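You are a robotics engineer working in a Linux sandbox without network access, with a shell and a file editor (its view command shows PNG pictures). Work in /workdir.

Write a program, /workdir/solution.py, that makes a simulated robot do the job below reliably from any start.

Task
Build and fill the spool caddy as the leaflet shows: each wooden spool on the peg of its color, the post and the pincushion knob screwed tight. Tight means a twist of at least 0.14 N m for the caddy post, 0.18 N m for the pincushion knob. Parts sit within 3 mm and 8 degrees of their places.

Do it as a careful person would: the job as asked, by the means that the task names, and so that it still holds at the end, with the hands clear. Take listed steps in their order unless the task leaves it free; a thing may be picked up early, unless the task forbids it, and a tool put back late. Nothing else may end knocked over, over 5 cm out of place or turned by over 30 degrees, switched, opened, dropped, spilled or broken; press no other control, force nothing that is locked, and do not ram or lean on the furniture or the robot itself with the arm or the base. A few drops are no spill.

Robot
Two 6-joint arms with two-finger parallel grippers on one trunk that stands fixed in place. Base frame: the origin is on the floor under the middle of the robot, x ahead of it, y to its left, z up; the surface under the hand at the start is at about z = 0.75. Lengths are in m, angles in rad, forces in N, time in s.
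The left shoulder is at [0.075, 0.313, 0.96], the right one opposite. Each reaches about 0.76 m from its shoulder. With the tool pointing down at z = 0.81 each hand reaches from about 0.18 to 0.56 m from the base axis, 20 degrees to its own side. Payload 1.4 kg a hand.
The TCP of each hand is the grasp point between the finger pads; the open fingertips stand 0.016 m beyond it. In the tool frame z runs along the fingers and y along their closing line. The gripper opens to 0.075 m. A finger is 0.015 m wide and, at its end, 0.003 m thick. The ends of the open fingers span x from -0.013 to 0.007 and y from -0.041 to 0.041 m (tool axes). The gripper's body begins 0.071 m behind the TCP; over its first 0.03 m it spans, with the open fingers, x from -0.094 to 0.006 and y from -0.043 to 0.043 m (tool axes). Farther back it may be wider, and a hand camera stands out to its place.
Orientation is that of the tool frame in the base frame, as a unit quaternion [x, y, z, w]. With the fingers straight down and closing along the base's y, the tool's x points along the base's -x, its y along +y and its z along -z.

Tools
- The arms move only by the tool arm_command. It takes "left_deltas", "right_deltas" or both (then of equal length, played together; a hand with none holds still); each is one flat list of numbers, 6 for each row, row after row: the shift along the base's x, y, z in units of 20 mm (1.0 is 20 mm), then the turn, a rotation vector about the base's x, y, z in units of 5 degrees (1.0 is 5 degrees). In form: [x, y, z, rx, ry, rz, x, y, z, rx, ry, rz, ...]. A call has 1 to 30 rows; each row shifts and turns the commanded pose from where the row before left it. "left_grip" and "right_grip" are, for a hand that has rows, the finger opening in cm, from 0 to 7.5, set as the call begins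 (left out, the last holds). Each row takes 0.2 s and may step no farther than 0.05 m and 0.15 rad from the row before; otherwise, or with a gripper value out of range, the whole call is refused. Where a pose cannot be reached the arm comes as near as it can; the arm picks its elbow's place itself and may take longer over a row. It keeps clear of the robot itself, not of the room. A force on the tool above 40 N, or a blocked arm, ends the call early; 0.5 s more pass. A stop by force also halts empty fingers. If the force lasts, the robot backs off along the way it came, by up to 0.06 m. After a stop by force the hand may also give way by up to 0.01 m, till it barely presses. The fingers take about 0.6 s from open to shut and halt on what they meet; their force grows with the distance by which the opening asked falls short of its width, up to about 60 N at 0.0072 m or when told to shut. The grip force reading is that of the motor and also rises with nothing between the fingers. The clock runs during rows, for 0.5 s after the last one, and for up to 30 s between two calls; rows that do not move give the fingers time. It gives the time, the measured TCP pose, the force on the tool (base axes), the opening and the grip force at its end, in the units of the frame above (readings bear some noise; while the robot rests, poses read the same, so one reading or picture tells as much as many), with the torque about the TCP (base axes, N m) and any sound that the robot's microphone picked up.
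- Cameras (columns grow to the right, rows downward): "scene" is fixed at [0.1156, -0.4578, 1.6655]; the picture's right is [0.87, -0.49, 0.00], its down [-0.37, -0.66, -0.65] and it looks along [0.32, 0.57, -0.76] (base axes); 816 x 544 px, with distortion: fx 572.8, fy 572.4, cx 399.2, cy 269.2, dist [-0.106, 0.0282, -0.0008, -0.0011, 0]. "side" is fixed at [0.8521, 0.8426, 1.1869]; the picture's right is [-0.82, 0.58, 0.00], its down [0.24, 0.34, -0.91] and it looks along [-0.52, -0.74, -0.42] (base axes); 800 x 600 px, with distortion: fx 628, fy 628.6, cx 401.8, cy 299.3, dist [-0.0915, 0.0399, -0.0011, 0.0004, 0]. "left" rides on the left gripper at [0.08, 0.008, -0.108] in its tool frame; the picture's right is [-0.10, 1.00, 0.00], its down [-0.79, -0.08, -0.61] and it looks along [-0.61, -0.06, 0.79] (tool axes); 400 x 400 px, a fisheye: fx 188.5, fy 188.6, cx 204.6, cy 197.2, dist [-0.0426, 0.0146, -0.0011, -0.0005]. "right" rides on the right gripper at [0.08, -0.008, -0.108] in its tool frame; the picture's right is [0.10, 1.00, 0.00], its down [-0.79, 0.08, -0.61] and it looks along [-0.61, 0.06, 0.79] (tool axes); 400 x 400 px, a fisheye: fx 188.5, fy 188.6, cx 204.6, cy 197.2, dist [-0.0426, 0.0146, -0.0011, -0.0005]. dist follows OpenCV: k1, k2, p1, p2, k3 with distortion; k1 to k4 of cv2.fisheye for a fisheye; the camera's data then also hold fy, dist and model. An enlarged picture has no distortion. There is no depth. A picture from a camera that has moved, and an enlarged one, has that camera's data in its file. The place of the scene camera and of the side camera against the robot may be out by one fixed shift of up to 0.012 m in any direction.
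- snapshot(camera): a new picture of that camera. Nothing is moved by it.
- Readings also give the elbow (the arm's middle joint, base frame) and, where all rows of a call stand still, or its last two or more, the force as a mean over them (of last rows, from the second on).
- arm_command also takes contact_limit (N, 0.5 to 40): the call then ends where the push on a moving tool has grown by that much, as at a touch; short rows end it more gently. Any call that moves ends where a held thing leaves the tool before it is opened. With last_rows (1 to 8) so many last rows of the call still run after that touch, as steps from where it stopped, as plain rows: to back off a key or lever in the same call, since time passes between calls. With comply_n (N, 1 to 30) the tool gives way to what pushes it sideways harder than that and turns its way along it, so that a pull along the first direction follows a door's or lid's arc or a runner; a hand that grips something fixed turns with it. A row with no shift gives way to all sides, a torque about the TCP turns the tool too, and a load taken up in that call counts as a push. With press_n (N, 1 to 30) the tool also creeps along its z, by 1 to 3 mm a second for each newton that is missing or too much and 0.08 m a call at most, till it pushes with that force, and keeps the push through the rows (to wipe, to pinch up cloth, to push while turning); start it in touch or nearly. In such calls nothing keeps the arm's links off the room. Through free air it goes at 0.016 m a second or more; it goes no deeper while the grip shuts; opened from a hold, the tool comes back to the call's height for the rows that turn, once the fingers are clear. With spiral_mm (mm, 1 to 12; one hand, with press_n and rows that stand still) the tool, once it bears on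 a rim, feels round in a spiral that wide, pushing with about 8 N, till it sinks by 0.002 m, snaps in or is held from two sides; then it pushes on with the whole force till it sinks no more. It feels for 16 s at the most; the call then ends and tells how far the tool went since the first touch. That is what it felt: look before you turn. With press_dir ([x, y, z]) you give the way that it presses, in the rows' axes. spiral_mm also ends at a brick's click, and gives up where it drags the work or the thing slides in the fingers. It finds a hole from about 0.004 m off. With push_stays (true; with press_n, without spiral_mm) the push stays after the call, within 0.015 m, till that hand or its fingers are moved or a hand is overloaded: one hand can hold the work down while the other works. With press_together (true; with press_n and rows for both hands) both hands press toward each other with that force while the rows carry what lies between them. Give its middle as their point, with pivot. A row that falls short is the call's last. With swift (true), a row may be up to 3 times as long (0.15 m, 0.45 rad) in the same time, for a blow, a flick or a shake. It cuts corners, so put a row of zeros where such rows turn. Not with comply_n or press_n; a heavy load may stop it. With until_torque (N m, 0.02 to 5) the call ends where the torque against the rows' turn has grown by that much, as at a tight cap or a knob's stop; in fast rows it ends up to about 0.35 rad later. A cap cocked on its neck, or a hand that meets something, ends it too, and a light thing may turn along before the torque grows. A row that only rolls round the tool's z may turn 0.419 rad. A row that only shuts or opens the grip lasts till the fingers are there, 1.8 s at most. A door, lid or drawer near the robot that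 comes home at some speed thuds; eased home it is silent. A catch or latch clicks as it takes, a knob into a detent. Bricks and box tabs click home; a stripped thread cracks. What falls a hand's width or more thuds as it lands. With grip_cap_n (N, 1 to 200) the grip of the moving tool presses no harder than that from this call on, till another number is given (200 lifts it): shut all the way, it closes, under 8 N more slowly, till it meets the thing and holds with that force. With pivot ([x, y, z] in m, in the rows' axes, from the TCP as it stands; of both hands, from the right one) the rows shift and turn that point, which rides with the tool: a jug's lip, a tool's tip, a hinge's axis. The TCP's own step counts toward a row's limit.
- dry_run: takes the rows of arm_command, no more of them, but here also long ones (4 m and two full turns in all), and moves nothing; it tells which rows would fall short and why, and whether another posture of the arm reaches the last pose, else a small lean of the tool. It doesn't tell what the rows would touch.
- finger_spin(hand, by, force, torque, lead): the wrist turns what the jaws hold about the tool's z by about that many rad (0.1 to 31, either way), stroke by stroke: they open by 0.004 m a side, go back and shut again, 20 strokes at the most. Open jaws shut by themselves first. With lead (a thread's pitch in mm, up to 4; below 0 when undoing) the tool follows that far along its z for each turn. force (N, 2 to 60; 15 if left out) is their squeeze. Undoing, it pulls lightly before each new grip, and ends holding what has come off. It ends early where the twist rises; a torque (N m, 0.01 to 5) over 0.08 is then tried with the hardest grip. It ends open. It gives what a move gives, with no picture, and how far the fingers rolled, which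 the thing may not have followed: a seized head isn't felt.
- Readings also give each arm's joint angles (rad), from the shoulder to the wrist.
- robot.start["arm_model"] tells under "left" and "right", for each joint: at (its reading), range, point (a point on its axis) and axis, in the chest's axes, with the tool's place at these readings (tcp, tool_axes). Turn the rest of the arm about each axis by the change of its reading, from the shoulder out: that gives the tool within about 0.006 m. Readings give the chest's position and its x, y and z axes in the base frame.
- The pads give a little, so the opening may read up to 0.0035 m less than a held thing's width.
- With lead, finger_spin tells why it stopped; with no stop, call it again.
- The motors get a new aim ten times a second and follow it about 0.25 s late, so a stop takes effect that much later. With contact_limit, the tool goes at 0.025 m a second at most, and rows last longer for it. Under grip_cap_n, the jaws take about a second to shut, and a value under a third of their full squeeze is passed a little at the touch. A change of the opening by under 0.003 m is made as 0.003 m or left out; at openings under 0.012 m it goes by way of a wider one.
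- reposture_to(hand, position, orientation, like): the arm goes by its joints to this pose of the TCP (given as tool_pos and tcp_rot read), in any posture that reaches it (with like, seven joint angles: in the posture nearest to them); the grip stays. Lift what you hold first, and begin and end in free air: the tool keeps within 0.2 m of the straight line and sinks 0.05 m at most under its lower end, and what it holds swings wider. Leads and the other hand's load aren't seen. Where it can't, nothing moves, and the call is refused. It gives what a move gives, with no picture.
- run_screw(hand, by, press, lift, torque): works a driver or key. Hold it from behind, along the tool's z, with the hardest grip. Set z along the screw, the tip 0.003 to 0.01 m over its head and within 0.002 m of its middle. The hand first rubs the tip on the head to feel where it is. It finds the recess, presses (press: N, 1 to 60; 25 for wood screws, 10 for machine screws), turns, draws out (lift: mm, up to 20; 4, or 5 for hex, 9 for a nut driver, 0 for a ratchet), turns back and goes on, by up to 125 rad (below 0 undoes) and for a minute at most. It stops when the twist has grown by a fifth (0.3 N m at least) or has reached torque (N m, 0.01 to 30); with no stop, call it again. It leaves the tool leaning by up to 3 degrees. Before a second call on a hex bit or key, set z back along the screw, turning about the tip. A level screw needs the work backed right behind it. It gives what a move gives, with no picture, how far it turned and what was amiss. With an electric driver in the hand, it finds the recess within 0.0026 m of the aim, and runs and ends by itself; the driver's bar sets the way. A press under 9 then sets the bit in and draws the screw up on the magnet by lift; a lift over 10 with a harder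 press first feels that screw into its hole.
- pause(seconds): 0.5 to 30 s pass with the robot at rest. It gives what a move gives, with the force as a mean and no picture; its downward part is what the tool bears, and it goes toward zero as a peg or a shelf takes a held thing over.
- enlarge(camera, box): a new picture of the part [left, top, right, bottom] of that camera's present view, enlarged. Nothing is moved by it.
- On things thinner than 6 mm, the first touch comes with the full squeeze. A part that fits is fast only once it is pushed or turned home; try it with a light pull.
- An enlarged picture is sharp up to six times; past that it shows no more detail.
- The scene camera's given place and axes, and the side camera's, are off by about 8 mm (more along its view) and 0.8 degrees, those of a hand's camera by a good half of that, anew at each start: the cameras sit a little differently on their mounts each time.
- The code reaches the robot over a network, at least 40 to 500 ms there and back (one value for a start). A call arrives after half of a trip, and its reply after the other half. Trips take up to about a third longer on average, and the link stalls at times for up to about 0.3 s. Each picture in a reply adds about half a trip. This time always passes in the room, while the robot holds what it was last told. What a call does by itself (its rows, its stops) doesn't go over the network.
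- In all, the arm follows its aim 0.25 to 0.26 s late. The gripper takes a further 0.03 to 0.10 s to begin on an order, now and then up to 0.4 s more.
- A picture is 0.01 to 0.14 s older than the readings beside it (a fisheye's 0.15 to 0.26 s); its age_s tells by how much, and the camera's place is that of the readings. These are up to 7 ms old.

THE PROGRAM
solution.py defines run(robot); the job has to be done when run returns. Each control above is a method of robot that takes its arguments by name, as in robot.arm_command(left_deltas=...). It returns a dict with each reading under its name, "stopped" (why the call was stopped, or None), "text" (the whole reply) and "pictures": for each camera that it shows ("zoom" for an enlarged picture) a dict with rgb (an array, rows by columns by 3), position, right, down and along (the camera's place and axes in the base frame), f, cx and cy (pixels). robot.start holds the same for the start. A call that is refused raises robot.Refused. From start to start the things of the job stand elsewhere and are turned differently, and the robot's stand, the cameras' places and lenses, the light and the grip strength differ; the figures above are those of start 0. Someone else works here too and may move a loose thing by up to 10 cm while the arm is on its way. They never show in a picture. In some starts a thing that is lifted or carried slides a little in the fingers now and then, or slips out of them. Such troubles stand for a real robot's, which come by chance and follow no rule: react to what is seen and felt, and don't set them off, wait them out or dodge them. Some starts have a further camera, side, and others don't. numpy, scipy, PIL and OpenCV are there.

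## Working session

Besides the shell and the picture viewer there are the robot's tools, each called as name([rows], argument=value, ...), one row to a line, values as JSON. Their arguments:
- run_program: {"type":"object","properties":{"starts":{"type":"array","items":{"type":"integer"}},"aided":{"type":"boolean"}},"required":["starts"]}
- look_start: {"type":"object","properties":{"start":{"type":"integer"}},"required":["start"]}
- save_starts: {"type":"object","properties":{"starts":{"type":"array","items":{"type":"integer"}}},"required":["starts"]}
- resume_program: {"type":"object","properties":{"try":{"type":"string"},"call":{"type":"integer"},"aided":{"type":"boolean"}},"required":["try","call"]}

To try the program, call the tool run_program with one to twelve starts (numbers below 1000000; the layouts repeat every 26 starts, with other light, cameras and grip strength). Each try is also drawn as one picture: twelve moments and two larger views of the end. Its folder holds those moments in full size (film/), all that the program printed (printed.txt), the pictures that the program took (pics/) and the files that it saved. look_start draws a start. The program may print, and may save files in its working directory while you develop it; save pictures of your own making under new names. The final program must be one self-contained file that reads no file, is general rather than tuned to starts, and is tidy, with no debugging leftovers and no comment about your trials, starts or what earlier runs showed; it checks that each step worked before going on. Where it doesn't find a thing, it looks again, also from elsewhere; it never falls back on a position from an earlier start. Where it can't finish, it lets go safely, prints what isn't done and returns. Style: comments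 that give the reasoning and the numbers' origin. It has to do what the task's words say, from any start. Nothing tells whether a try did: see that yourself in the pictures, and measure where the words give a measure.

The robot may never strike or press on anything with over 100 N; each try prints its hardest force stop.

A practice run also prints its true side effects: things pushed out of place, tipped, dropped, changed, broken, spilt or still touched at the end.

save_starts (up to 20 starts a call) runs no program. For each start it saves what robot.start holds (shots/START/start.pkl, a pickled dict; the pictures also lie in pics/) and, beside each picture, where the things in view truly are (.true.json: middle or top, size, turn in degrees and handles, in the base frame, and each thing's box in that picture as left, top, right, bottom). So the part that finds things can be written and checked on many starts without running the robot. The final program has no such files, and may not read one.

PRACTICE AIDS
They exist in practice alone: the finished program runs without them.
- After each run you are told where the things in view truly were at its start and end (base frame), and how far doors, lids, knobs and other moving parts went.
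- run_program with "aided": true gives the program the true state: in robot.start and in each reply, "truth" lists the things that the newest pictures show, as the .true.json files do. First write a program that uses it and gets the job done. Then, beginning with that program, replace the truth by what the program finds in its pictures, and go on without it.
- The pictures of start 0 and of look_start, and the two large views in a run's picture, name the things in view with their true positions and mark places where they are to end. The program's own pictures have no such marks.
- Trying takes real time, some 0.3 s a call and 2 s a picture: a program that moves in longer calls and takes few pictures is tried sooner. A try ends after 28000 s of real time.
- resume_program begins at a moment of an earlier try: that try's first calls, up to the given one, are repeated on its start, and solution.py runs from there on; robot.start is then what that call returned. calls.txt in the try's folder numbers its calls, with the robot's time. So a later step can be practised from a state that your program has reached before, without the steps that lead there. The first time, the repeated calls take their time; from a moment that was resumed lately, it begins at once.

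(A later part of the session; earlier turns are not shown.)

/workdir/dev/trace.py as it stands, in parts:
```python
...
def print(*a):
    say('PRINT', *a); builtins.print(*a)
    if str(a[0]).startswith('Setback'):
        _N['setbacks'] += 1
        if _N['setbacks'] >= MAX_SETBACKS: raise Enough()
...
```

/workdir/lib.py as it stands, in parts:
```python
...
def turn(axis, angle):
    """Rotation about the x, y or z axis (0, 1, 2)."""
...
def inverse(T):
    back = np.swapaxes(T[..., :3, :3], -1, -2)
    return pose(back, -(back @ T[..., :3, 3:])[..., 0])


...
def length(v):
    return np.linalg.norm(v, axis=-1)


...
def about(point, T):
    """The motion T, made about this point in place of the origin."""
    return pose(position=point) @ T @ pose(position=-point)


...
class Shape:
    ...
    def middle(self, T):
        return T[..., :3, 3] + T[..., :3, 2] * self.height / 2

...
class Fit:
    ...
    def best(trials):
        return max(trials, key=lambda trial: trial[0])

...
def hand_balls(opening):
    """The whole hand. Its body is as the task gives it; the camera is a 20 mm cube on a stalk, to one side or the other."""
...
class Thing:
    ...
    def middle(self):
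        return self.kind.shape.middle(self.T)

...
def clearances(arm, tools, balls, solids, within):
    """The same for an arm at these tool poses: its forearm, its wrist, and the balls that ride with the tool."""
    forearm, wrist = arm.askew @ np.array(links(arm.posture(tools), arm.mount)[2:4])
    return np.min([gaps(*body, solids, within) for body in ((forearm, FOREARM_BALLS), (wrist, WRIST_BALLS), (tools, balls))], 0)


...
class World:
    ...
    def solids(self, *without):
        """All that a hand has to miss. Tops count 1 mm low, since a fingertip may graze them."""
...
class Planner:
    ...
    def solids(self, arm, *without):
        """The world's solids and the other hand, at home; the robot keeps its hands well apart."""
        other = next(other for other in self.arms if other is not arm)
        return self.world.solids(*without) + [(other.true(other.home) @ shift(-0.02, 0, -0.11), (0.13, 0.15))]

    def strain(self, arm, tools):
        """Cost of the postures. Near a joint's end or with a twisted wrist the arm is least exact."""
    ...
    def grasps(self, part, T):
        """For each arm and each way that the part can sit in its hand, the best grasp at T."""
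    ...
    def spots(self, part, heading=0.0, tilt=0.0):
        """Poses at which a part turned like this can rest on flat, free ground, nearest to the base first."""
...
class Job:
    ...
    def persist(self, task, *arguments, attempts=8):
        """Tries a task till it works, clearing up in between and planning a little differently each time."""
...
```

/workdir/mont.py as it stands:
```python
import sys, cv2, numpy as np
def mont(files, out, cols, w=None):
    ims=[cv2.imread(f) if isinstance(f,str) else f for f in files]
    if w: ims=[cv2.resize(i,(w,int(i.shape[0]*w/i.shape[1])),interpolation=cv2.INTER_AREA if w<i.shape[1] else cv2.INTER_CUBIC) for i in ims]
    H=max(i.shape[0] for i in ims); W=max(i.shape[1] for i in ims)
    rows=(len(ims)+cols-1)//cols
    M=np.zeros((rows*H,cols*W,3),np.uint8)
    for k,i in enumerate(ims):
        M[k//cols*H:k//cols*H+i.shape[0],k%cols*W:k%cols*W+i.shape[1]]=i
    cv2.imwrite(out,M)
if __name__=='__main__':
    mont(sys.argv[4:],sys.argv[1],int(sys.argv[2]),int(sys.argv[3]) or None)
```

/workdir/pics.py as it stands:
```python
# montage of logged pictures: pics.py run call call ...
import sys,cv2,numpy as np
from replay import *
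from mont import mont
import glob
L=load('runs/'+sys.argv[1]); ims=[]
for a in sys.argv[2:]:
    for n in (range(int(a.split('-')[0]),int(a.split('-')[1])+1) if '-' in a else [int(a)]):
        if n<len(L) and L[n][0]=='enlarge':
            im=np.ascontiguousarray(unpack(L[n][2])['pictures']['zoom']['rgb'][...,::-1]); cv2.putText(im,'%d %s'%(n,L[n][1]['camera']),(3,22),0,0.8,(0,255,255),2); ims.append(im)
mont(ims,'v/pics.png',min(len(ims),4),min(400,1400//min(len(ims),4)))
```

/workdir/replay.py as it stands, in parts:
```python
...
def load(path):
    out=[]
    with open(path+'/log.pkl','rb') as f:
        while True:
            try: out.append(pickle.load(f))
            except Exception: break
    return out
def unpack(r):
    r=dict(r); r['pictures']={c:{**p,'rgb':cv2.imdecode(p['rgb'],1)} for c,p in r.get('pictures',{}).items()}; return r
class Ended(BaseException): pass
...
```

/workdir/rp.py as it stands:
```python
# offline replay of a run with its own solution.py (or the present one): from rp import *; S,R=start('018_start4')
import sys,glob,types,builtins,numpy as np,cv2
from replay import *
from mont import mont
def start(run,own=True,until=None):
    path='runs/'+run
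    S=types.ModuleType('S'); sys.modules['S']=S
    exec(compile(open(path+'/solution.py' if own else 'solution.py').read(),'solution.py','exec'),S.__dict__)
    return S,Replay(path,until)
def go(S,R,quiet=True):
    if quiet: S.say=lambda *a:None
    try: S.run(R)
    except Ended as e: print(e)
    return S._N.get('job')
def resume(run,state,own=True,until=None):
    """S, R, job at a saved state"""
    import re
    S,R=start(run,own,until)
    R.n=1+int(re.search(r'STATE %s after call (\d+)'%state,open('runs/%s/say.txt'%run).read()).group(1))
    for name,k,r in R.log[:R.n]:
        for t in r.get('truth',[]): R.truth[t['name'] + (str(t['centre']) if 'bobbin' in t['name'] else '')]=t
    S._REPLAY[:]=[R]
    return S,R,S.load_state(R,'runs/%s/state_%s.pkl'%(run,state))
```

View /workdir/v/pics.png

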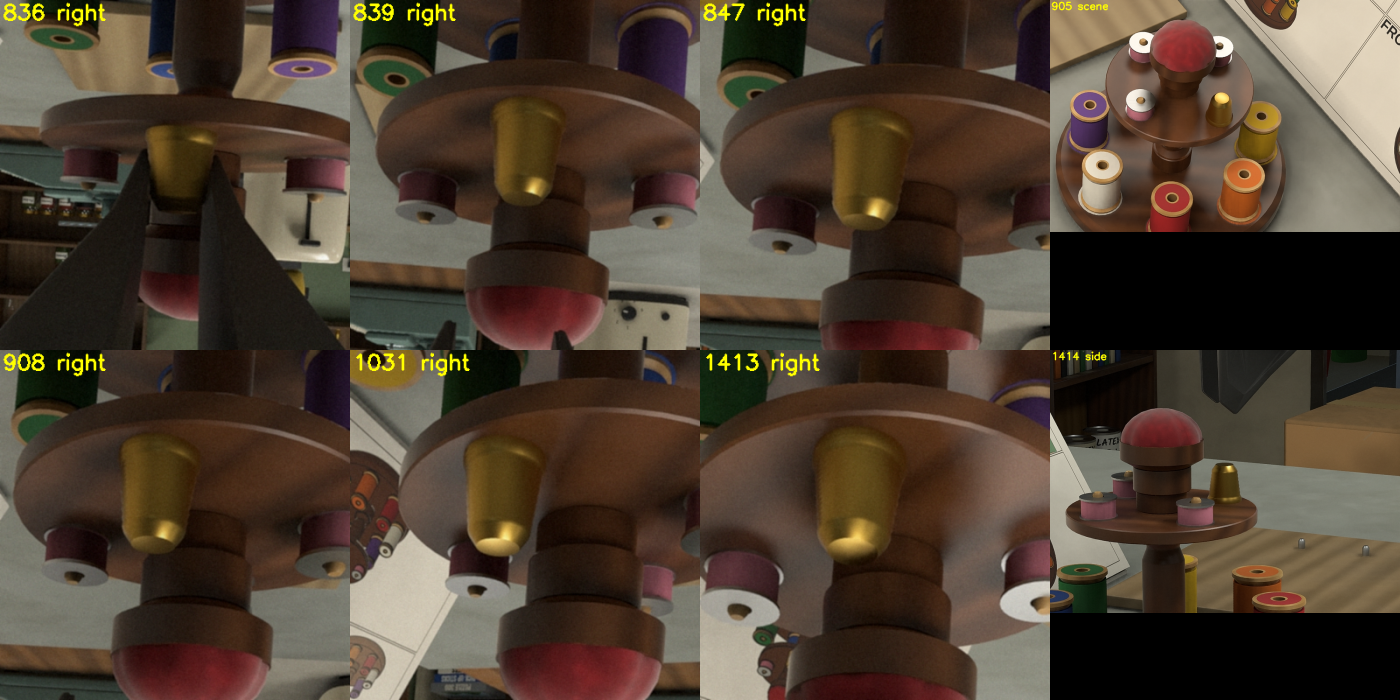

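```bash
cd /workdir; ./sy 034 16 90 175 170; echo; ./sy 034 18 115 200 170; echo;  ./sy 034 21 115 190 170; echo; ./sy 034 24 115 190 170
```

```text
[94 107] search None False post [637 281 764] t91; green [505 456 779] t0; yellow [529 368 779] t0; orange [623 399 779] t0; red [540 281 779] t0; white [469 368 779] t0;
[94 107] plan post [637 281 764] t91 left cost 10.08 stage [0.25 -0.15] t90 pitch 48 open 59 q [0.09 1.24 -0.76 0.77 -0.81 1.19]
[102 170] hover [-0.03 1.06 -0.07] [637 282 764] t91 ok sunk 0.5
[103 176] down err [0.28 0.07 1.69] F [1.1 2.1 3.1]
[106 180] PRINT Setback: the caddy post is not to be seen in the hand.
[112 191] down err [2.27 0.59 3.73] F [-6.2 -0.1 3.7]
[131 203] plan post [638 278 772] t91 left cost 6.21 stage [0.29 0.35] t90 pitch 40 open 66 q [0.11 1.14 -0.64 0.67 -0.61 0.98]
[138 247] hover [-4.79 8.52 -7.71] [633 286 764] t91 REPLAN sunk 0.6
[138 247] plan post [633 286 764] t91 left cost 6.37 stage [0.27 0.21] t90 pitch 40 open 66 q [0.1 1.13 -0.58 0.62 -0.61 0.97]
[146 278] hover [0.68 -0.85 -0.08] [634 285 764] t91 ok sunk -0.7
[147 284] down err [0.4 1.97 2.71] F [3.2 2.3 3.7]
[150 288] held [-6.28 1.84 5.01] swing 2.7 open 22.7/15.0 sup 0.88
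[153 297] held [0.02 -0.15 0.04] swing 0.2 open 22.7/15.0 sup 0.79
[154 300] down err [-0.29 -0.21 0.91] F [0.6 0.1 5.9]
[156 304] plan post [320 240 765] t90 left cost 1.19 seat pitch -35 open 44 q [0.04 0.84 0.25 0.99 -0.37 -0.54]
[161 312] hover [-1.01 0.91 -0.15] [319 241 765] t90 ok sunk -1.0
[162 317] down err [0.21 0.82 -0.12] F [-0.7 1.6 2.6]
[165 320] held [0.88 -0.42 -1.83] swing 1.4 open 24.4/15.0 sup 0.62
[168 329] held [-0.13 -0.03 0.6] swing 1.5 open 24.4/15.0 sup 0.68
[171 329] gauge [-1.99 0.59 25.93] lean [-0.21 -0.43 0.] +++ sup 0.64
[174 336] aim 236:2.6@1 3:0.9@3 3:0.6@5 b [0.25 -1.91] s [0.15 1.13]

[123 116] search None False post [664 414 764] t91; green [450 475 779] t0; yellow [532 417 779] t0; orange [350 277 770] t0; red [536 329 779] t0; white [472 417 779] t0
[123 116] plan post [664 414 764] t91 left cost 7.68 stage [0.28 0.21] t90 pitch 54 open 75 q [0.39 1.28 -0.77 0.51 -0.82 0.85]
[130 197] hover [-2.13 -3.32 -0.01] [662 410 764] t91 ok sunk 0.9
[131 203] down err [-0.29 1.99 -2.32] F [-7.3 -1.9 2.5]
[134 207] held [-5.53 0.67 6.76] swing 10.0 open 27.7/15.0 sup 0.56
[134 207] PRINT Setback: the caddy post sits badly in the hand.
[138 211] held [-0.11 0.1 0.34] swing 2.8 open 27.7/15.0 sup 0.74
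[140 221] down err [-2.24 -0.91 -2.39] F [-3.6 -0.9 2.9]
[159 232] plan post [670 404 764] t91 left cost 4.12 stage [0.29 -0.19] t90 pitch 54 open 53 q [0.36 1.3 -0.83 0.57 -0.83 0.88]
[167 272] hover [-1.06 0.38 -0.03] [669 404 764] t91 ok sunk 1.3
[168 279] down err [0.51 0.43 -0.41] F [0.2 1.3 1.8]
[171 282] held [-1.12 0.64 1.04] swing 0.7 open 22.8/15.0 sup 0.90
[174 293] held [-0.54 -0.09 1.] swing 4.2 open 22.8/15.0 sup 0.74
[175 296] down err [5.04 1.12 3.73] F [2.8 -1.2 6.5]
[177 299] plan post [320 -240 765] t90 right cost 1.50 seat pitch -35 open 44 q [-0.2 0.72 0.47 0.76 0.52 0.89]
[184 317] hover [5.01 1.59 0.08] [325 -238 765] t93 ok sunk 1.1
[185 322] down err [0.15 0.07 -0.36] F [0.4 2.2 3.6]
[188 326] held [-0.35 0.59 -0.2] swing 0.9 open 25.2/15.0 sup 0.77
[191 336] held [0.39 -0.04 -0.34] swing 0.1 open 25.2/15.0 sup 0.70
[195 336] gauge [-1.74 -1.69 26.03] lean [-0.17 0.36 0.] ++++ sup 0.78
[200 347] aim 236:2.5@3 23:2.3@3 23:1.1@5 23:1.0@4 23:0.8@5 b [0.02 -0.65] s [2.54 4.31]

[118 128] search None False post [629 260 765] t91; green [477 249 765] t90; yellow [534 118 779] t0; orange [689 202 770] t0; red [422 284 770] t0; white [474 119 779] t
[118 128] plan post [629 260 765] t91 left cost 2.19 seat pitch -40 open 53 q [0.22 1.24 -0.58 0.78 -0.69 -1.82]
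[129 190] hover [1.78 -0.34 1.54] [631 259 766] t95 ok sunk 6.7
[130 198] down err [0.07 0.15 2.36] F [-5. 0.3 4.5]
[133 202] PRINT Setback: the caddy post is not to be seen in the hand.
[139 214] down err [0.27 0.64 2.68] F [0.8 1.7 4.]
[161 226] plan post [632 260 764] t91 left cost 2.39 seat pitch -40 open 53 q [0.17 1.34 -0.8 0.87 -0.69 -1.85]
[172 254] hover [-0.07 0.99 0.62] [632 261 765] t93 ok sunk 2.3
[173 262] down err [-0.34 -0.67 -0.7] F [1. 1.9 2.3]
[176 266] held [2.32 -3.03 1.5] swing 2.6 open 25.5/15.0 sup 0.90
[179 276] held [0.3 -0.11 -0.24] swing 0.2 open 25.5/15.0 sup 0.79
[183 276] gauge [-2.31 0.34 23.99] lean [0.03 -0.82 0.] ++++ sup 0.77
[184 282] aim 23:0.4@4 b [-0.08 0.06] s [-0.05 -0.04]
[188 282] gauge [0.9 -0.11 17.02] lean [0.1 -0.53 0.] ++++ sup 0.70
[189 287] aim 3:0.2@5 b [-0.08 0.28] s [-0.05 -0.16]

[118 105] search None False post [667 361 764] t91; green [478 322 779] t0; yellow [538 262 779] t0; orange [556 312 779] t0; red [341 186 770] t0; white [478 262 779] t0
[118 105] plan post [667 361 764] t91 left cost 6.11 stage [0.25 -0.15] t90 pitch 50 open 66 q [-0. 1.16 -0.53 0.29 0.63 -0.57]
[126 161] hover [0. 0. 0.] [667 361 764] t91 ok sunk 0.0
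[127 166] down err [0.58 0.08 0.54] F [0.4 0.8 2.3]
[130 170] PRINT Setback: the left arm was stopped: stopped in row 6 (left hand): the held thing left the tool; the commanded pose is now the measured one.
[169 178] search None True post [670 358 764] t91; green [470 321 779] t0; yellow [538 262 779] t0; orange [556 312 779] t0; red [341 186 770] t0; white [478 262 779] t0;
[169 178] plan post [670 358 764] t91 left cost 4.96 stage [0.25 -0.19] t90 pitch 48 open 53 q [-0.02 1.27 -0.78 0.52 0.67 -0.68]
[178 232] hover [0.7 -0.71 0.08] [671 357 764] t91 ok sunk 1.8
[179 236] down err [0.02 0.46 0.48] F [1.9 -0.4 2.5]
[182 240] held [-0.58 -15.5 1.29] swing 7.4 open 27.1/18.8 sup 0.44
[185 249] held [0.15 -0.18 1.05] swing 0.7 open 27.1/18.8 sup 0.50
[186 252] down err [0.21 0.06 0.2] F [0.7 -0.8 3.3]
[188 256] plan post [280 -240 765] t90 right cost 0.94 seat pitch -40 open 44 q [-0.25 0.7 0.63 0.71 0.55 0.85]
```

```bash
cd /workdir; python3 pics.py 034_start16 97-106 107-110 132-138 145 149; grep -n "" runs/034_start16/calls.txt | sed -n 100,114p
```

```text
100:100 172.7 s enlarge
101:101 173.3 s enlarge
102:102 176.2 s arm_command
103:103 177.9 s arm_command
104:104 180.1 s arm_command
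105:105 180.3 s enlarge
106:106 182.2 s arm_command
107:107 183.9 s arm_command
108:108 184.1 s enlarge
109:109 185.3 s enlarge
110:110 188.9 s arm_command
111:111 191.2 s arm_command
112:112 193.2 s arm_command
113:113 195.3 s arm_command
114:114 197.4 s arm_command
```

View /workdir/v/pics.png

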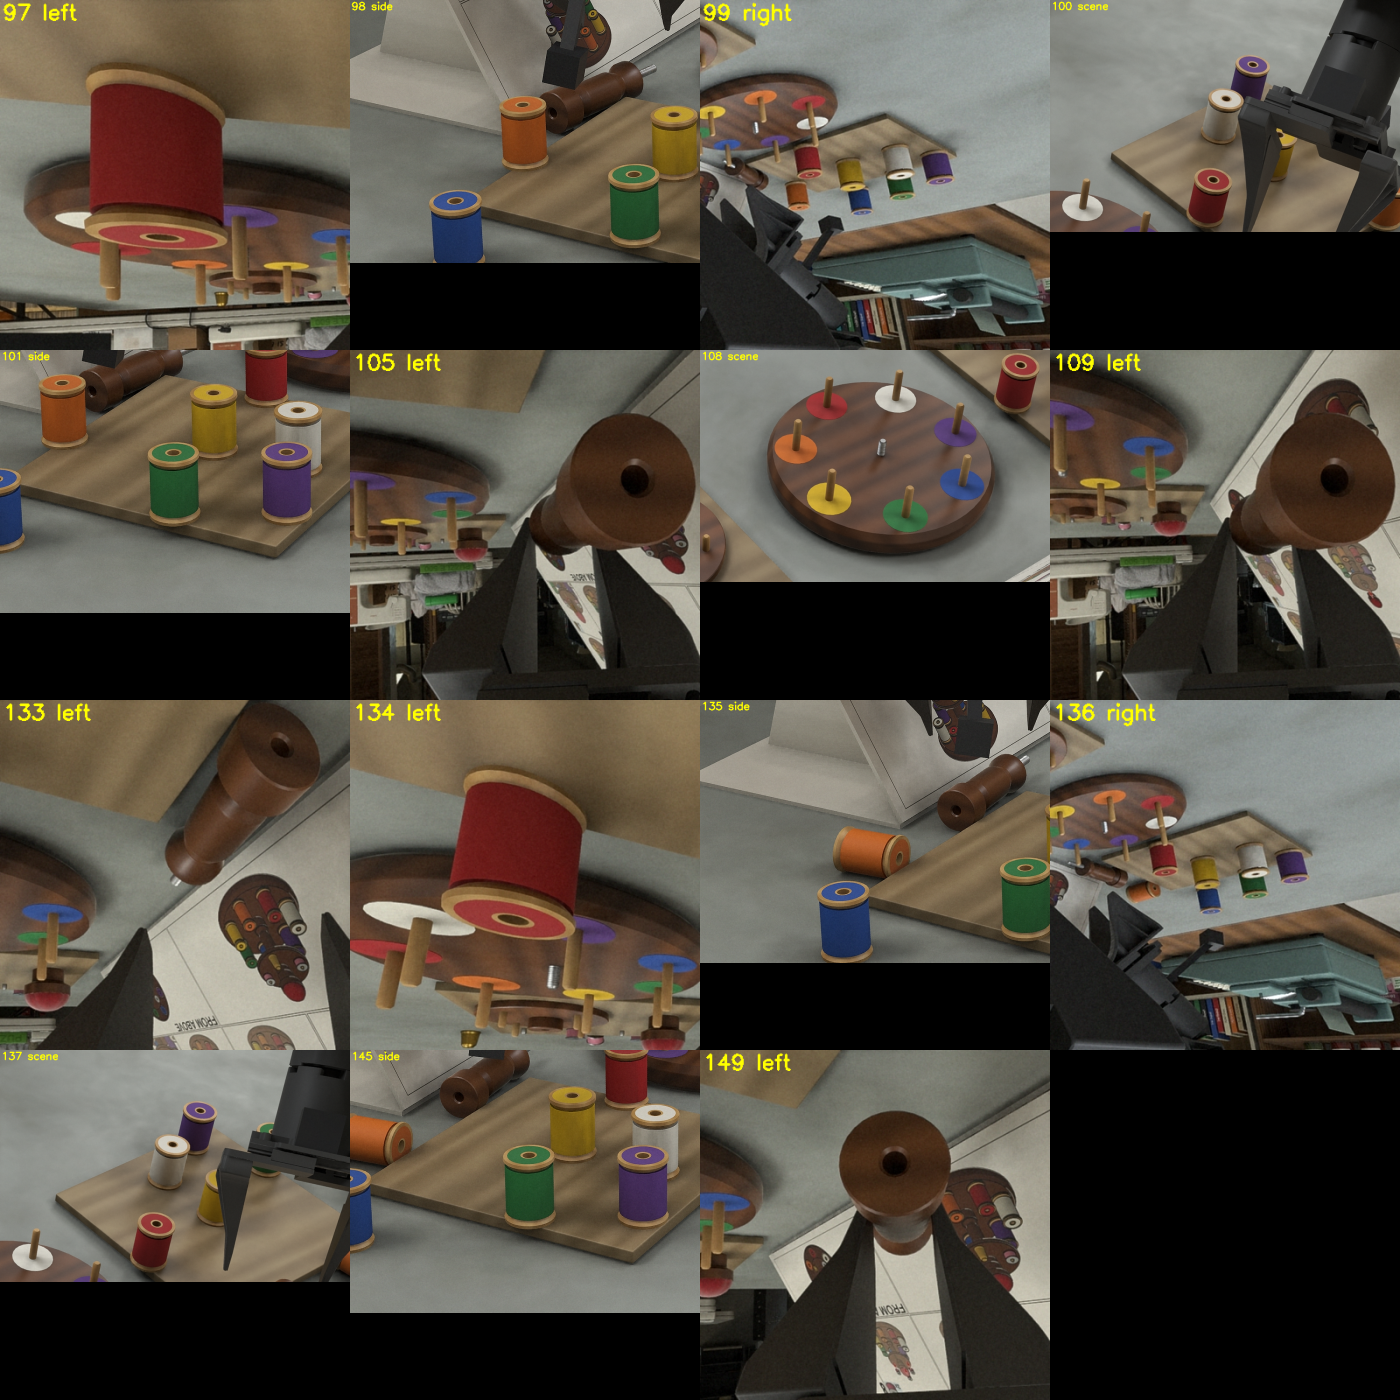

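```bash
cd /workdir; cat > pics2.py <<'EOF'
# pics2.py run:call,call-call ...
import sys,cv2,numpy as np
from replay import *
from mont import mont
ims=[]
for arg in sys.argv[1:]:
    run,calls=arg.split(':'); L=load('runs/'+run)
    for a in calls.split(','):
        for n in (range(int(a.split('-')[0]),int(a.split('-')[1])+1) if '-' in a else [int(a)]):
            if n<len(L) and L[n][0]=='enlarge':
                im=np.ascontiguousarray(unpack(L[n][2])['pictures']['zoom']['rgb'][...,::-1]); cv2.putText(im,'%s %d %s'%(run[9:],n,L[n][1]['camera']),(3,22),0,0.8,(0,255,255),2); ims.append(im)
    del L
mont(ims,'v/pics.png',min(len(ims),4),min(400,1400//min(len(ims),4)))
EOF
python3 pics2.py 034_start18:125,133,137,161,170 034_start21:120,132,136,163,175 034_start24:120-123,171,181,184; for s in 18 21 24; do echo; grep -v enlarge runs/034_start$s/calls.txt | sed -n 40,52p | tr '\n' ';'; done
```

```text
161 272.2 s arm_command;167 278.7 s arm_command;168 280.3 s arm_command;169 282.5 s arm_command;171 288.0 s arm_command;172 292.6 s arm_command;174 295.7 s arm_command;175 297.3 s arm_command;176 299.3 s arm_command;177 305.4 s arm_command;178 309.4 s arm_command;179 310.3 s reposture_to;180 316.8 s arm_command;
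162 250.1 s arm_command;163 254.1 s arm_command;172 262.3 s arm_command;173 263.9 s arm_command;174 266.1 s arm_command;176 271.8 s arm_command;177 276.3 s arm_command;183 281.8 s arm_command;188 287.1 s arm_command;189 289.0 s arm_command;190 292.3 s arm_command;191 294.2 s arm_command;192 295.7 s arm_command;
182 244.7 s arm_command;183 249.1 s arm_command;185 252.3 s arm_command;186 253.7 s arm_command;187 255.7 s arm_command;188 261.5 s arm_command;189 265.5 s arm_command;190 266.3 s reposture_to;191 272.6 s arm_command;197 277.1 s reposture_to;198 279.8 s arm_command;203 284.0 s arm_command;204 285.4 s arm_command;
```

View /workdir/v/pics.png

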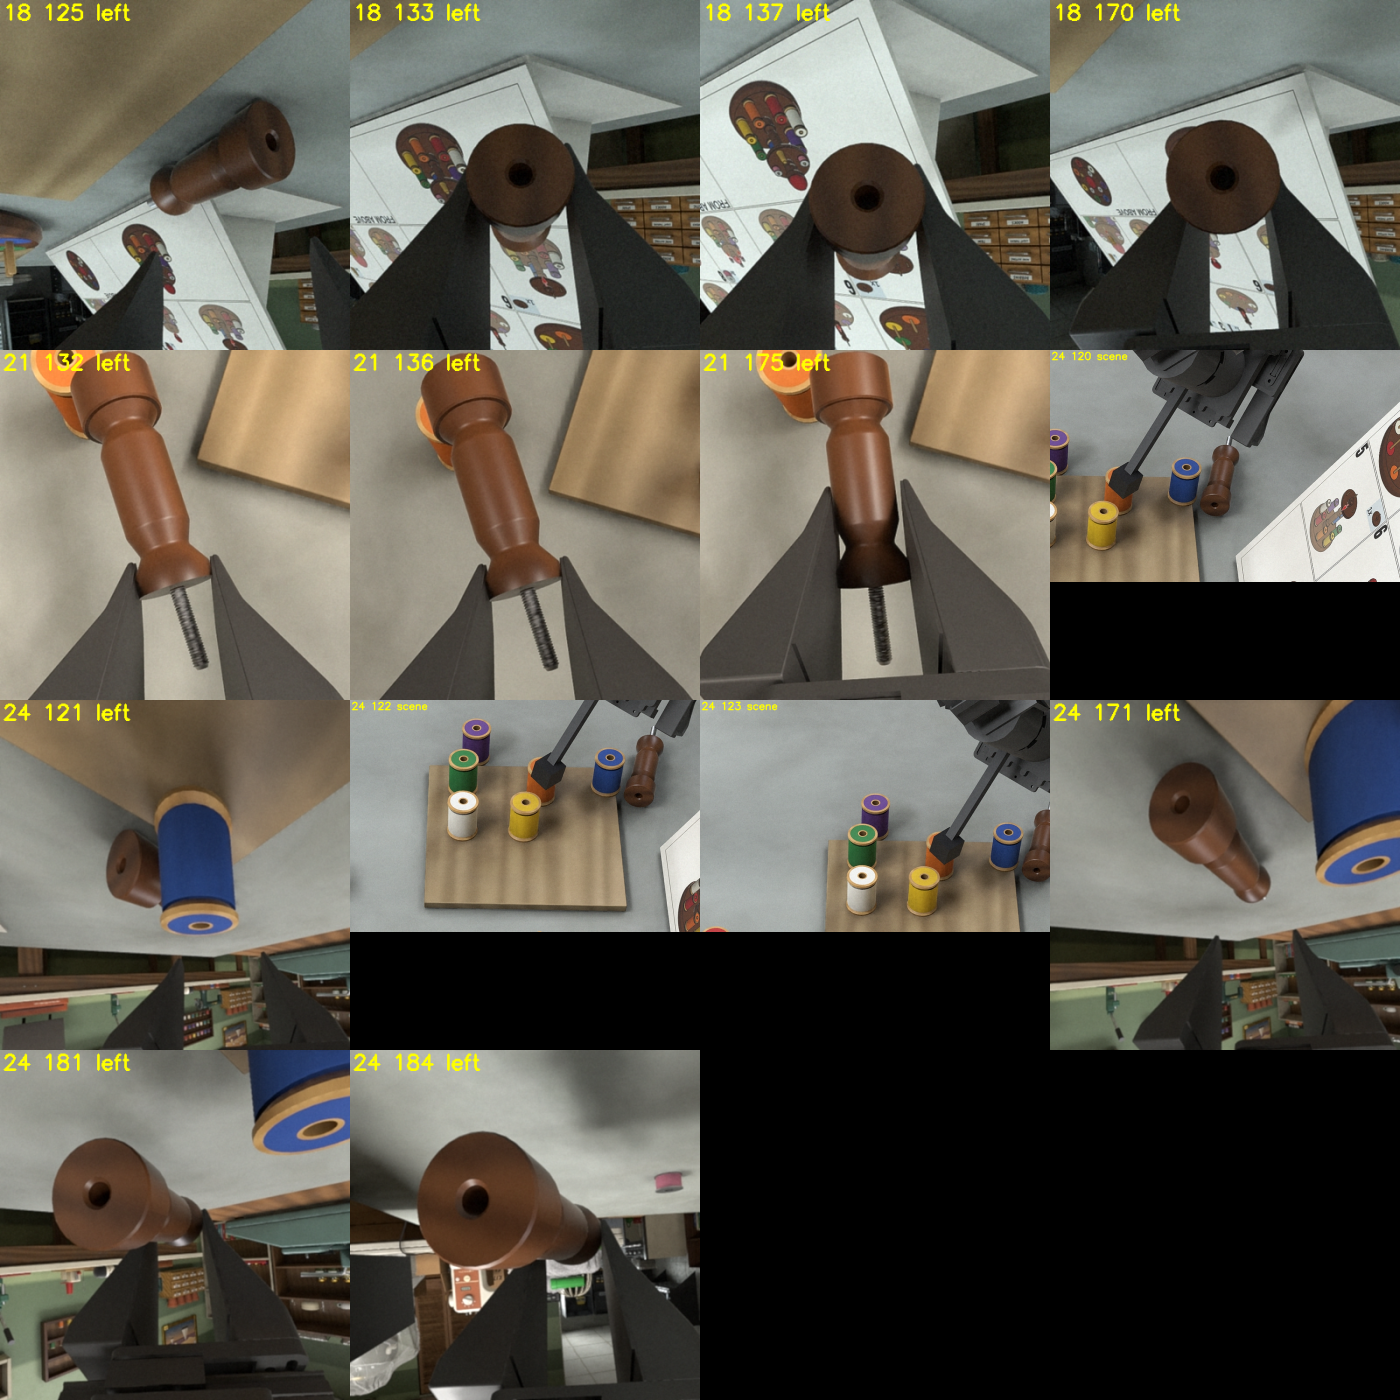

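```bash
cd /workdir; cat > t78.py <<'EOF'
from rp import *
S,R,job=resume('034_start18','survey')
np.set_printoptions(precision=3,suppress=True,linewidth=200)
P=S.Planner
oa=P.aside
def aside(s,part,grasps,clear_of):
    g=grasps[0]; arm=g.arm
    print('held',g.held, 'width',g.width)
    print('pad in part frame',(S.inverse(g.held)@S.PAD)[:3,3])
    for tilt in 0.0,np.pi/2:
        goals=s.spots(part,tilt=tilt); goals=goals[S.length(goals[:,:3,3]-clear_of)>0.15]
        print('tilt',tilt,len(goals))
        n=0;best=[]
        for goal in goals:
            G=S.about(part.kind.shape.middle(goal),S.turn(2,S.HEADINGS))@goal
            tools=G@S.inverse(g.held); c=s.strain(arm,tools); ok=c<np.inf
            if ok.any():
                n+=1
                gap=S.clearances(arm,tools[ok],S.hand_balls(g.width+S.LET_GO),s.solids(arm,part),0.009)
                best.append(gap.min(1).max())
        print(' reachable',n,'best gaps',np.sort(best)[-5:], 'tool',tools[0])
    r=oa(s,part,grasps,clear_of); print('aside',r); raise Ended('x')
P.aside=aside
S.say=lambda *a:None
try:
    job.persist(job.install,job.world.parts[0])
except Ended as e: print(e)
EOF
OMP_NUM_THREADS=1 python3 t78.py
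```

```text
Setback: the caddy post sits badly in the hand.
held [[ 0.884  0.01  -0.467  0.012]
 [ 0.001  1.     0.023  0.001]
 [ 0.467 -0.021  0.884 -0.013]
 [ 0.     0.     0.     1.   ]] width 0.024
pad in part frame [-0.    -0.001  0.026]
tilt 0.0 106
 reachable 0 best gaps [] tool [[ 0.884  0.001  0.467  0.275]
 [ 0.01   1.    -0.021 -0.241]
 [-0.467  0.023  0.884  0.767]
 [ 0.     0.     0.     1.   ]]
tilt 1.5707963267948966 58
 reachable 54 best gaps [-0.012 -0.012 -0.012 -0.012 -0.012] tool [[-0.467  0.023  0.884  0.283]
 [ 0.01   1.    -0.021 -0.281]
 [-0.884 -0.001 -0.467  0.77 ]
 [ 0.     0.     0.     1.   ]]
aside None
x
```

```bash
cd /workdir; ./sy 034 22 300 350 170; echo; ./sy 034 25 650 740 170; echo;  ./sy 034 116 740 830 170; echo; ./sy 034 111 125 270 190
```

```text
[303 549] hover [16.99 -6.35 25.61] [542 261 805] t23 REPLAN sunk 0.0
[303 549] plan yellow [542 261 805] t23 left cost 0.43 seat pitch 15 open 44 q [-0.09 0.94 -0.51 1.1 0.26 -1.56]
[313 568] hover [0. 0. 0.] [542 261 805] t23 ok sunk 0.0
[314 580] down err [-1.91 0.81 -3.84] F [2.2 -0.4 2.3]
[315 582] PRINT Setback: the fingers missed the yellow spool.
[346 589] search None True yellow [573 326 779] t0; orange [475 423 770] t0; red [387 397 770] t0; white [470 285 779] t0; purple [524 348 779] t0; blue [397 212 765] t90
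[346 589] plan yellow [573 326 779] t0 left cost 0.31 seat pitch 40 open 44 q [0.09 0.7 0.21 -0.05 -0.17 0.2]

[650 1128] aim 36:1.2@3 3:0.9@5 3:1.0@5 3:1.0@5 3:0.4@5 b [1.87 1.46] s [1.1 -0.11]
[651 1129] enter OK 2:0.2@-5
[657 1134] inspect [0.17 0.35 0.01] lean [-0.08 -0.23 0.] +++ sup
[657 1134] plan bobbin [321 39 756] t0 left cost 2.01 seat pitch -15 open 35 q [-0.82 1. -0.31 1.05 0. 0.03]
[660 1145] hover [-0.55 -2.35 0.] [321 37 756] t0 ok sunk -1.1
[661 1147] down err [1.15 -0.57 0.85] F [1.4 0.4 3.5]
[664 1150] held [0.54 -0.29 -0.5] swing 2.3 open 19.3/11.6 sup 0.75
[667 1159] held [-0.62 -0.03 0.31] swing 2.2 open 19.0/11.6 sup 0.62
[668 1159] gauge NONE +
[668 1159] PRINT Setback: the bobbin is not to be seen in the hand.
[672 1163] held [0.78 0.08 -1.12] swing 0.5 open 19.0/11.6 sup 0.82
[675 1178] down err [0.4 -0.03 2.65] F [1.5 -0.5 3.9]
[681 1188] tier yaw rel -0.6 [] abs 28.7
[684 1188] plan bobbin [360 40 756] t0 left cost 2.10 seat pitch -5 open 35 q [-0.72 0.91 -0.22 0.86 -0.01 -0.05]
[687 1208] hover [1.61 -0.47 0.] [362 40 756] t0 ok sunk -0.0
[688 1210] down err [1.13 -0.29 1.34] F [0.6 0.6 2.8]
[691 1214] held [0.55 -0.25 -0.48] swing 0.4 open 19.3/11.6 sup 0.81
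[694 1223] held [0.07 0.08 -0.29] swing 0.1 open 19.3/11.6 sup 0.82
[695 1223] gauge [5.96 -2.14 25.73] lean [-0.03 -0.53 0.] + sup 0.83
[699 1229] aim 123:1.3@5 3:0.7@2 6:0.2@2 2:0.4@2 b [0.59 2.44] s [1.27 -1.33]
[700 1229] gauge NONE +
[700 1229] PRINT Setback: the bobbin is not to be seen in the hand.
[704 1232] held [0.01 0.11 -0.01] swing 0.4 open 19.3/11.6 sup 0.84
[707 1246] down err [0.17 0.32 1.61] F [-0.4 0.9 4.6]
[713 1256] tier yaw rel -0.6 [] abs 28.7
[716 1256] plan bobbin [360 40 756] t0 left cost 2.50 seat pitch 40 open 35 q [-0.69 0.42 0.82 -0.47 -0.12 0.11]
[719 1275] hover [1.26 0.42 0.] [361 40 756] t0 ok sunk -0.0
[720 1278] down err [0.77 0.54 0.36] F [2.4 0.9 3.1]
[723 1281] held [-0.63 -0.02 1.19] swing 1.0 open 19.0/11.6 sup 0.77
[725 1286] held [0.07 -0.03 -0.05] swing 1.6 open 19.0/11.6 sup 0.90
[727 1286] gauge [-4.87 2.21 27.34] lean [0.02 -1.43 0.] ++ sup 0.90
[729 1290] aim 126:0.8@6 6:0.4@6 b [1.1 2.44] s [1.58 -1.33]
[731 1290] gauge [1.16 0.77 18.47] lean [0.42 -1.37 0.] ++ sup 0.81
[733 1293] aim 56:0.7@5 6:0.2@4 b [1.1 2.44] s [1.58 -1.33]
[736 1299] enter OK 2:0.2@-1 W:0.8@-11

[740 1358] gauge [-5.85 -0.6 23.04] lean [-1.02 -4.93 0.] + sup 0.61
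[742 1360] gauge [-3.33 -2.61 23.36] lean [-0.75 -1.33 0.] + sup 0.61
[748 1370] aim 235:2.7@7 13:2.5@8 36:1.5@6 3:2.1@1 3:1.7@6 3:0.5@5 b [-1.79 -0.08] s [0.95 2.23]
[749 1370] gauge [0.56 -0.08 18.56] lean [-0.03 0.74 0.] + sup 0.57
[751 1374] aim 23:0.8@5 23:0.3@5 b [0.55 -1.21] s [2.34 2.9]
[752 1376] enter OK 2:0.2@-6
[759 1380] inspect [0.11 -0. -0.06] lean [-0.03 -0.29 0.] ++++ sup
[759 1380] plan bobbin [699 91 765] t0 left cost 2.38 seat pitch 48 open 35 q [-0.3 1.28 -0.8 0.26 -0.09 0.04]
[764 1391] hover [-0.71 0.43 0.] [698 91 765] t0 ok sunk 0.7
[765 1395] down err [-0.49 -0.61 -0.67] F [1.8 -0.6 2.5]
[768 1398] held [0.17 -0.05 1.91] swing 0.1 open 18.9/11.6 sup 0.84
[770 1406] held [0.18 0.02 -0.23] swing 0.2 open 18.9/11.6 sup 0.78
[772 1406] gauge [-4.56 -0.77 28.83] lean [-0.11 -0.55 0.] ++ sup 0.76
[775 1413] aim 123:1.3@4 16:0.7@4 6:0.5@4 b [-0.01 0.18] s [2. 2.07]
[776 1413] gauge [-1.15 -0.17 18.79] lean [-2.19 -0.23 0.] + sup 0.73
[780 1419] aim 123:1.1@4 16:1.0@4 56:1.8@2 16:0.6@3 b [0.59 -0.32] s [2.35 2.37]
[781 1421] enter OK 2:0.4@-5
[786 1426] inspect [-0.39 -0.04 0.06] lean [-0.07 -0.3 0.] ++ sup
[786 1426] plan bobbin [713 -10 760] t90 NONE
[786 1426] PRINT Setback: no hand can get at the bobbin.
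[790 1433] tier yaw rel 0.2 [] abs 69.3
[792 1433] plan bobbin [713 -10 760] t90 right cost 10.28 stage [0.23 0.16] t90 pitch 58 open 30 q [0.43 1.43 -0.96 0.11 -0.07 0.06]
[797 1482] hover [0.52 -1.06 -0.03] [714 -11 760] t90 ok sunk 1.1
[798 1488] down err [0.33 2.01 0.69] F [-4.3 0.1 3.9]
[801 1491] held [1.94 -0.15 -0.84] swing 1.1 open 10.9/2.6 sup 0.89
[803 1498] held [-0.09 -0.03 0.11] swing 0.3 open 10.9/2.6 sup 0.88
[804 1501] down err [0.44 1.92 1.61] F [-0.1 0.1 3.1]
[806 1504] plan bobbin [240 160 760] t90 left cost 3.03 spin 45 pitch -40 open 35 q [-0.39 0.96 0.11 1.19 -0.32 -0.29]
[811 1525] down err [0.23 -0.44 0.9] F [-0.1 1.5 2.3]
[816 1534] stroke 49 0.00 caddy 45.9 off [1.25 0.72] drift [3.72 2.48] []
[817 1538] plan bobbin [240 160 760] t90 left cost 3.03 seat pitch -40 open 35 q [-0.39 0.96 0.11 1.19 -0.32 -0.29]
[820 1548] hover [2.98 0.25 0.01] [243 160 760] t90 ok sunk -0.2
[821 1551] down err [-0.62 -0.38 1.35] F [0.8 0.2 3.7]
[824 1555] held [1.1 0.03 -0.86] swing 0.5 open 19.4/11.6 sup 0.78
[826 1562] held [0.18 0.07 -0.33] swing 0.1 open 19.4/11.6 sup 0.67
[827 1562] gauge [-5.31 -3.12 29.31] lean [0.01 -0.22 0.] + sup 0.70
[830 1567] aim 235:0.6@6 6:0.7@6 1:0.6@6 b [1.17 -0.34] s [2.7 2.38]

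[136 114] search None False post [595 447 774] t92; green [471 474 779] t0; yellow [520 392 779] t0; orange [285 421 770] t0; red [442 338 779] t0; white [457 421 779] t0; purple [531 473 77
[136 114] plan post [595 447 774] t92 left cost 2.69 seat pitch 50 open 44 q [0.11 1.07 -0.42 0.53 0.78 -1.01]
[145 154] hover [0.39 0.93 -0.37] [595 448 773] t91 ok sunk -1.0
[146 158] down err [-0.08 0.95 0.7] F [-2.6 0.8 2.8]
[149 162] held [-0.57 -0.29 -0.68] swing 0.6 open 22.6/15.0 sup 0.78
[152 172] held [1.97 0.12 -1.26] swing 0.7 open 22.6/15.0 sup 0.59
[154 172] gauge [-0.95 -1.85 23.12] lean [-0.08 0.2 0.] ++ sup 0.55
[157 178] aim 1236:1.4@4 35:1.7@5 3:0.5@4 b [0.52 0.49] s [0.3 -0.26]
[159 178] gauge [-3.84 -0.82 19.42] lean [-2.77 2.21 0.] ++ sup 0.45
[162 181] gauge [2.41 1.18 19.03] lean [-0.08 -0.23 0.] ++ sup 0.51
[165 186] aim 2356:1.6@4 235:1.0@4 56:0.3@5 b [2.34 -0.97] s [1.39 0.6]
[170 196] enter BLOCKED 2:1.7@4 W:2.3@3 W:3.8@3
[173 198] gauge [0.99 -0.94 14.57] lean [-0.73 -0.13 0.] ++ sup 0.46
[175 202] aim 35:2.1@2 36:0.5@4 b [2.34 -1.85] s [1.39 1.12]
[180 212] enter BLOCKED 2:0.2@1 W:1.0@1 W:1.9@0
[183 215] gauge [0.22 -0.12 19.93] lean [-0.47 -0.18 0.] ++ sup 0.48
[188 223] aim 2356:2.4@3 36:3.4@8 3:1.4@4 3:1.3@4 3:0.3@5 b [2.95 -4.06] s [1.74 0.88]
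[193 233] enter BLOCKED 2:0.7@2 W:1.4@2 W:1.8@2
[196 236] gauge [3.16 2.83 21.14] lean [0.7 -0.44 0.] ++ sup 0.45
[198 239] aim 2356:0.6@4 6:0.4@4 b [2.97 -3.85] s [1.75 1.]
[203 249] enter BLOCKED 2:2.7@4 W:3.5@3 W:2.5@3
[206 252] gauge [2.14 2.42 19.89] lean [-0.08 -0.23 0.] ++ sup 0.44
[208 256] aim 256:1.0@4 16:0.1@4 b [2.98 -3.85] s [1.76 1.]
[213 266] enter BLOCKED 2:1.7@3 W:1.5@3 W:1.3@3
[214 268] PRINT Setback: the caddy post does not go onto its peg.
[218 271] held [0.84 0.52 -0.87] swing 0.3 open 22.6/15.0 sup 0.43
[220 278] down err [-0.86 -1.35 7.38] F [0.2 -0.5 6.6]
[239 289] plan post [360 160 805] t0 left cost 0.21 seat pitch 40 open 44 q [-0.46 0.13 1.05 -0.3 0.05 -0.06]
[245 306] hover [0.85 -5.65 0.] [361 154 805] t0 ok sunk -0.1
[246 310] down err [1.22 0.86 0.26] F [0. 2.5 4.9]
[249 313] held [-0.41 -0.92 0.53] swing 3.5 open 25.0/15.0 sup 0.67
[251 317] held [0.21 0.08 -0.18] swing 0.3 open 25.0/15.0 sup 0.63
[255 317] gauge [-3.42 -0.19 27.34] lean [0.02 -2.71 0.] ++++ sup 0.67
[260 321] gauge [0.63 -0.03 21.64] lean [-0.24 -0.88 0.] ++++ sup 0.67
[261 324] aim 23:0.1@4 b [3.19 -3.92] s [1.89 1.04]
[262 325] enter OK 2:0.6@-5
[269 330] inspect [-0.04 0.06 3.35] lean [0.09 0.04 0.] ++++ sup
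```

```bash
cd /workdir; python3 pics2.py 034_start22:297-302,307-308 034_start25:666-667,671,699 034_start111:152-153,157-158,171,194 | head; grep -n "" runs/034_start22/calls.txt | sed -n 294,314p | tr '\n' ';'
```

```text
294:294 549.3 s arm_command;295:295 549.5 s enlarge;296:296 553.4 s enlarge;297:297 555.2 s enlarge;298:298 556.3 s enlarge;299:299 556.8 s enlarge;300:300 557.3 s enlarge;301:301 557.8 s enlarge;302:302 558.3 s enlarge;303:303 562.3 s reposture_to;304:304 568.0 s arm_command;305:305 568.2 s enlarge;306:306 571.9 s enlarge;307:307 573.7 s enlarge;308:308 575.0 s enlarge;309:309 575.5 s enlarge;310:310 575.9 s enlarge;311:311 576.5 s enlarge;312:312 577.0 s enlarge;313:313 580.0 s arm_command;314:314 581.6 s arm_command;
```

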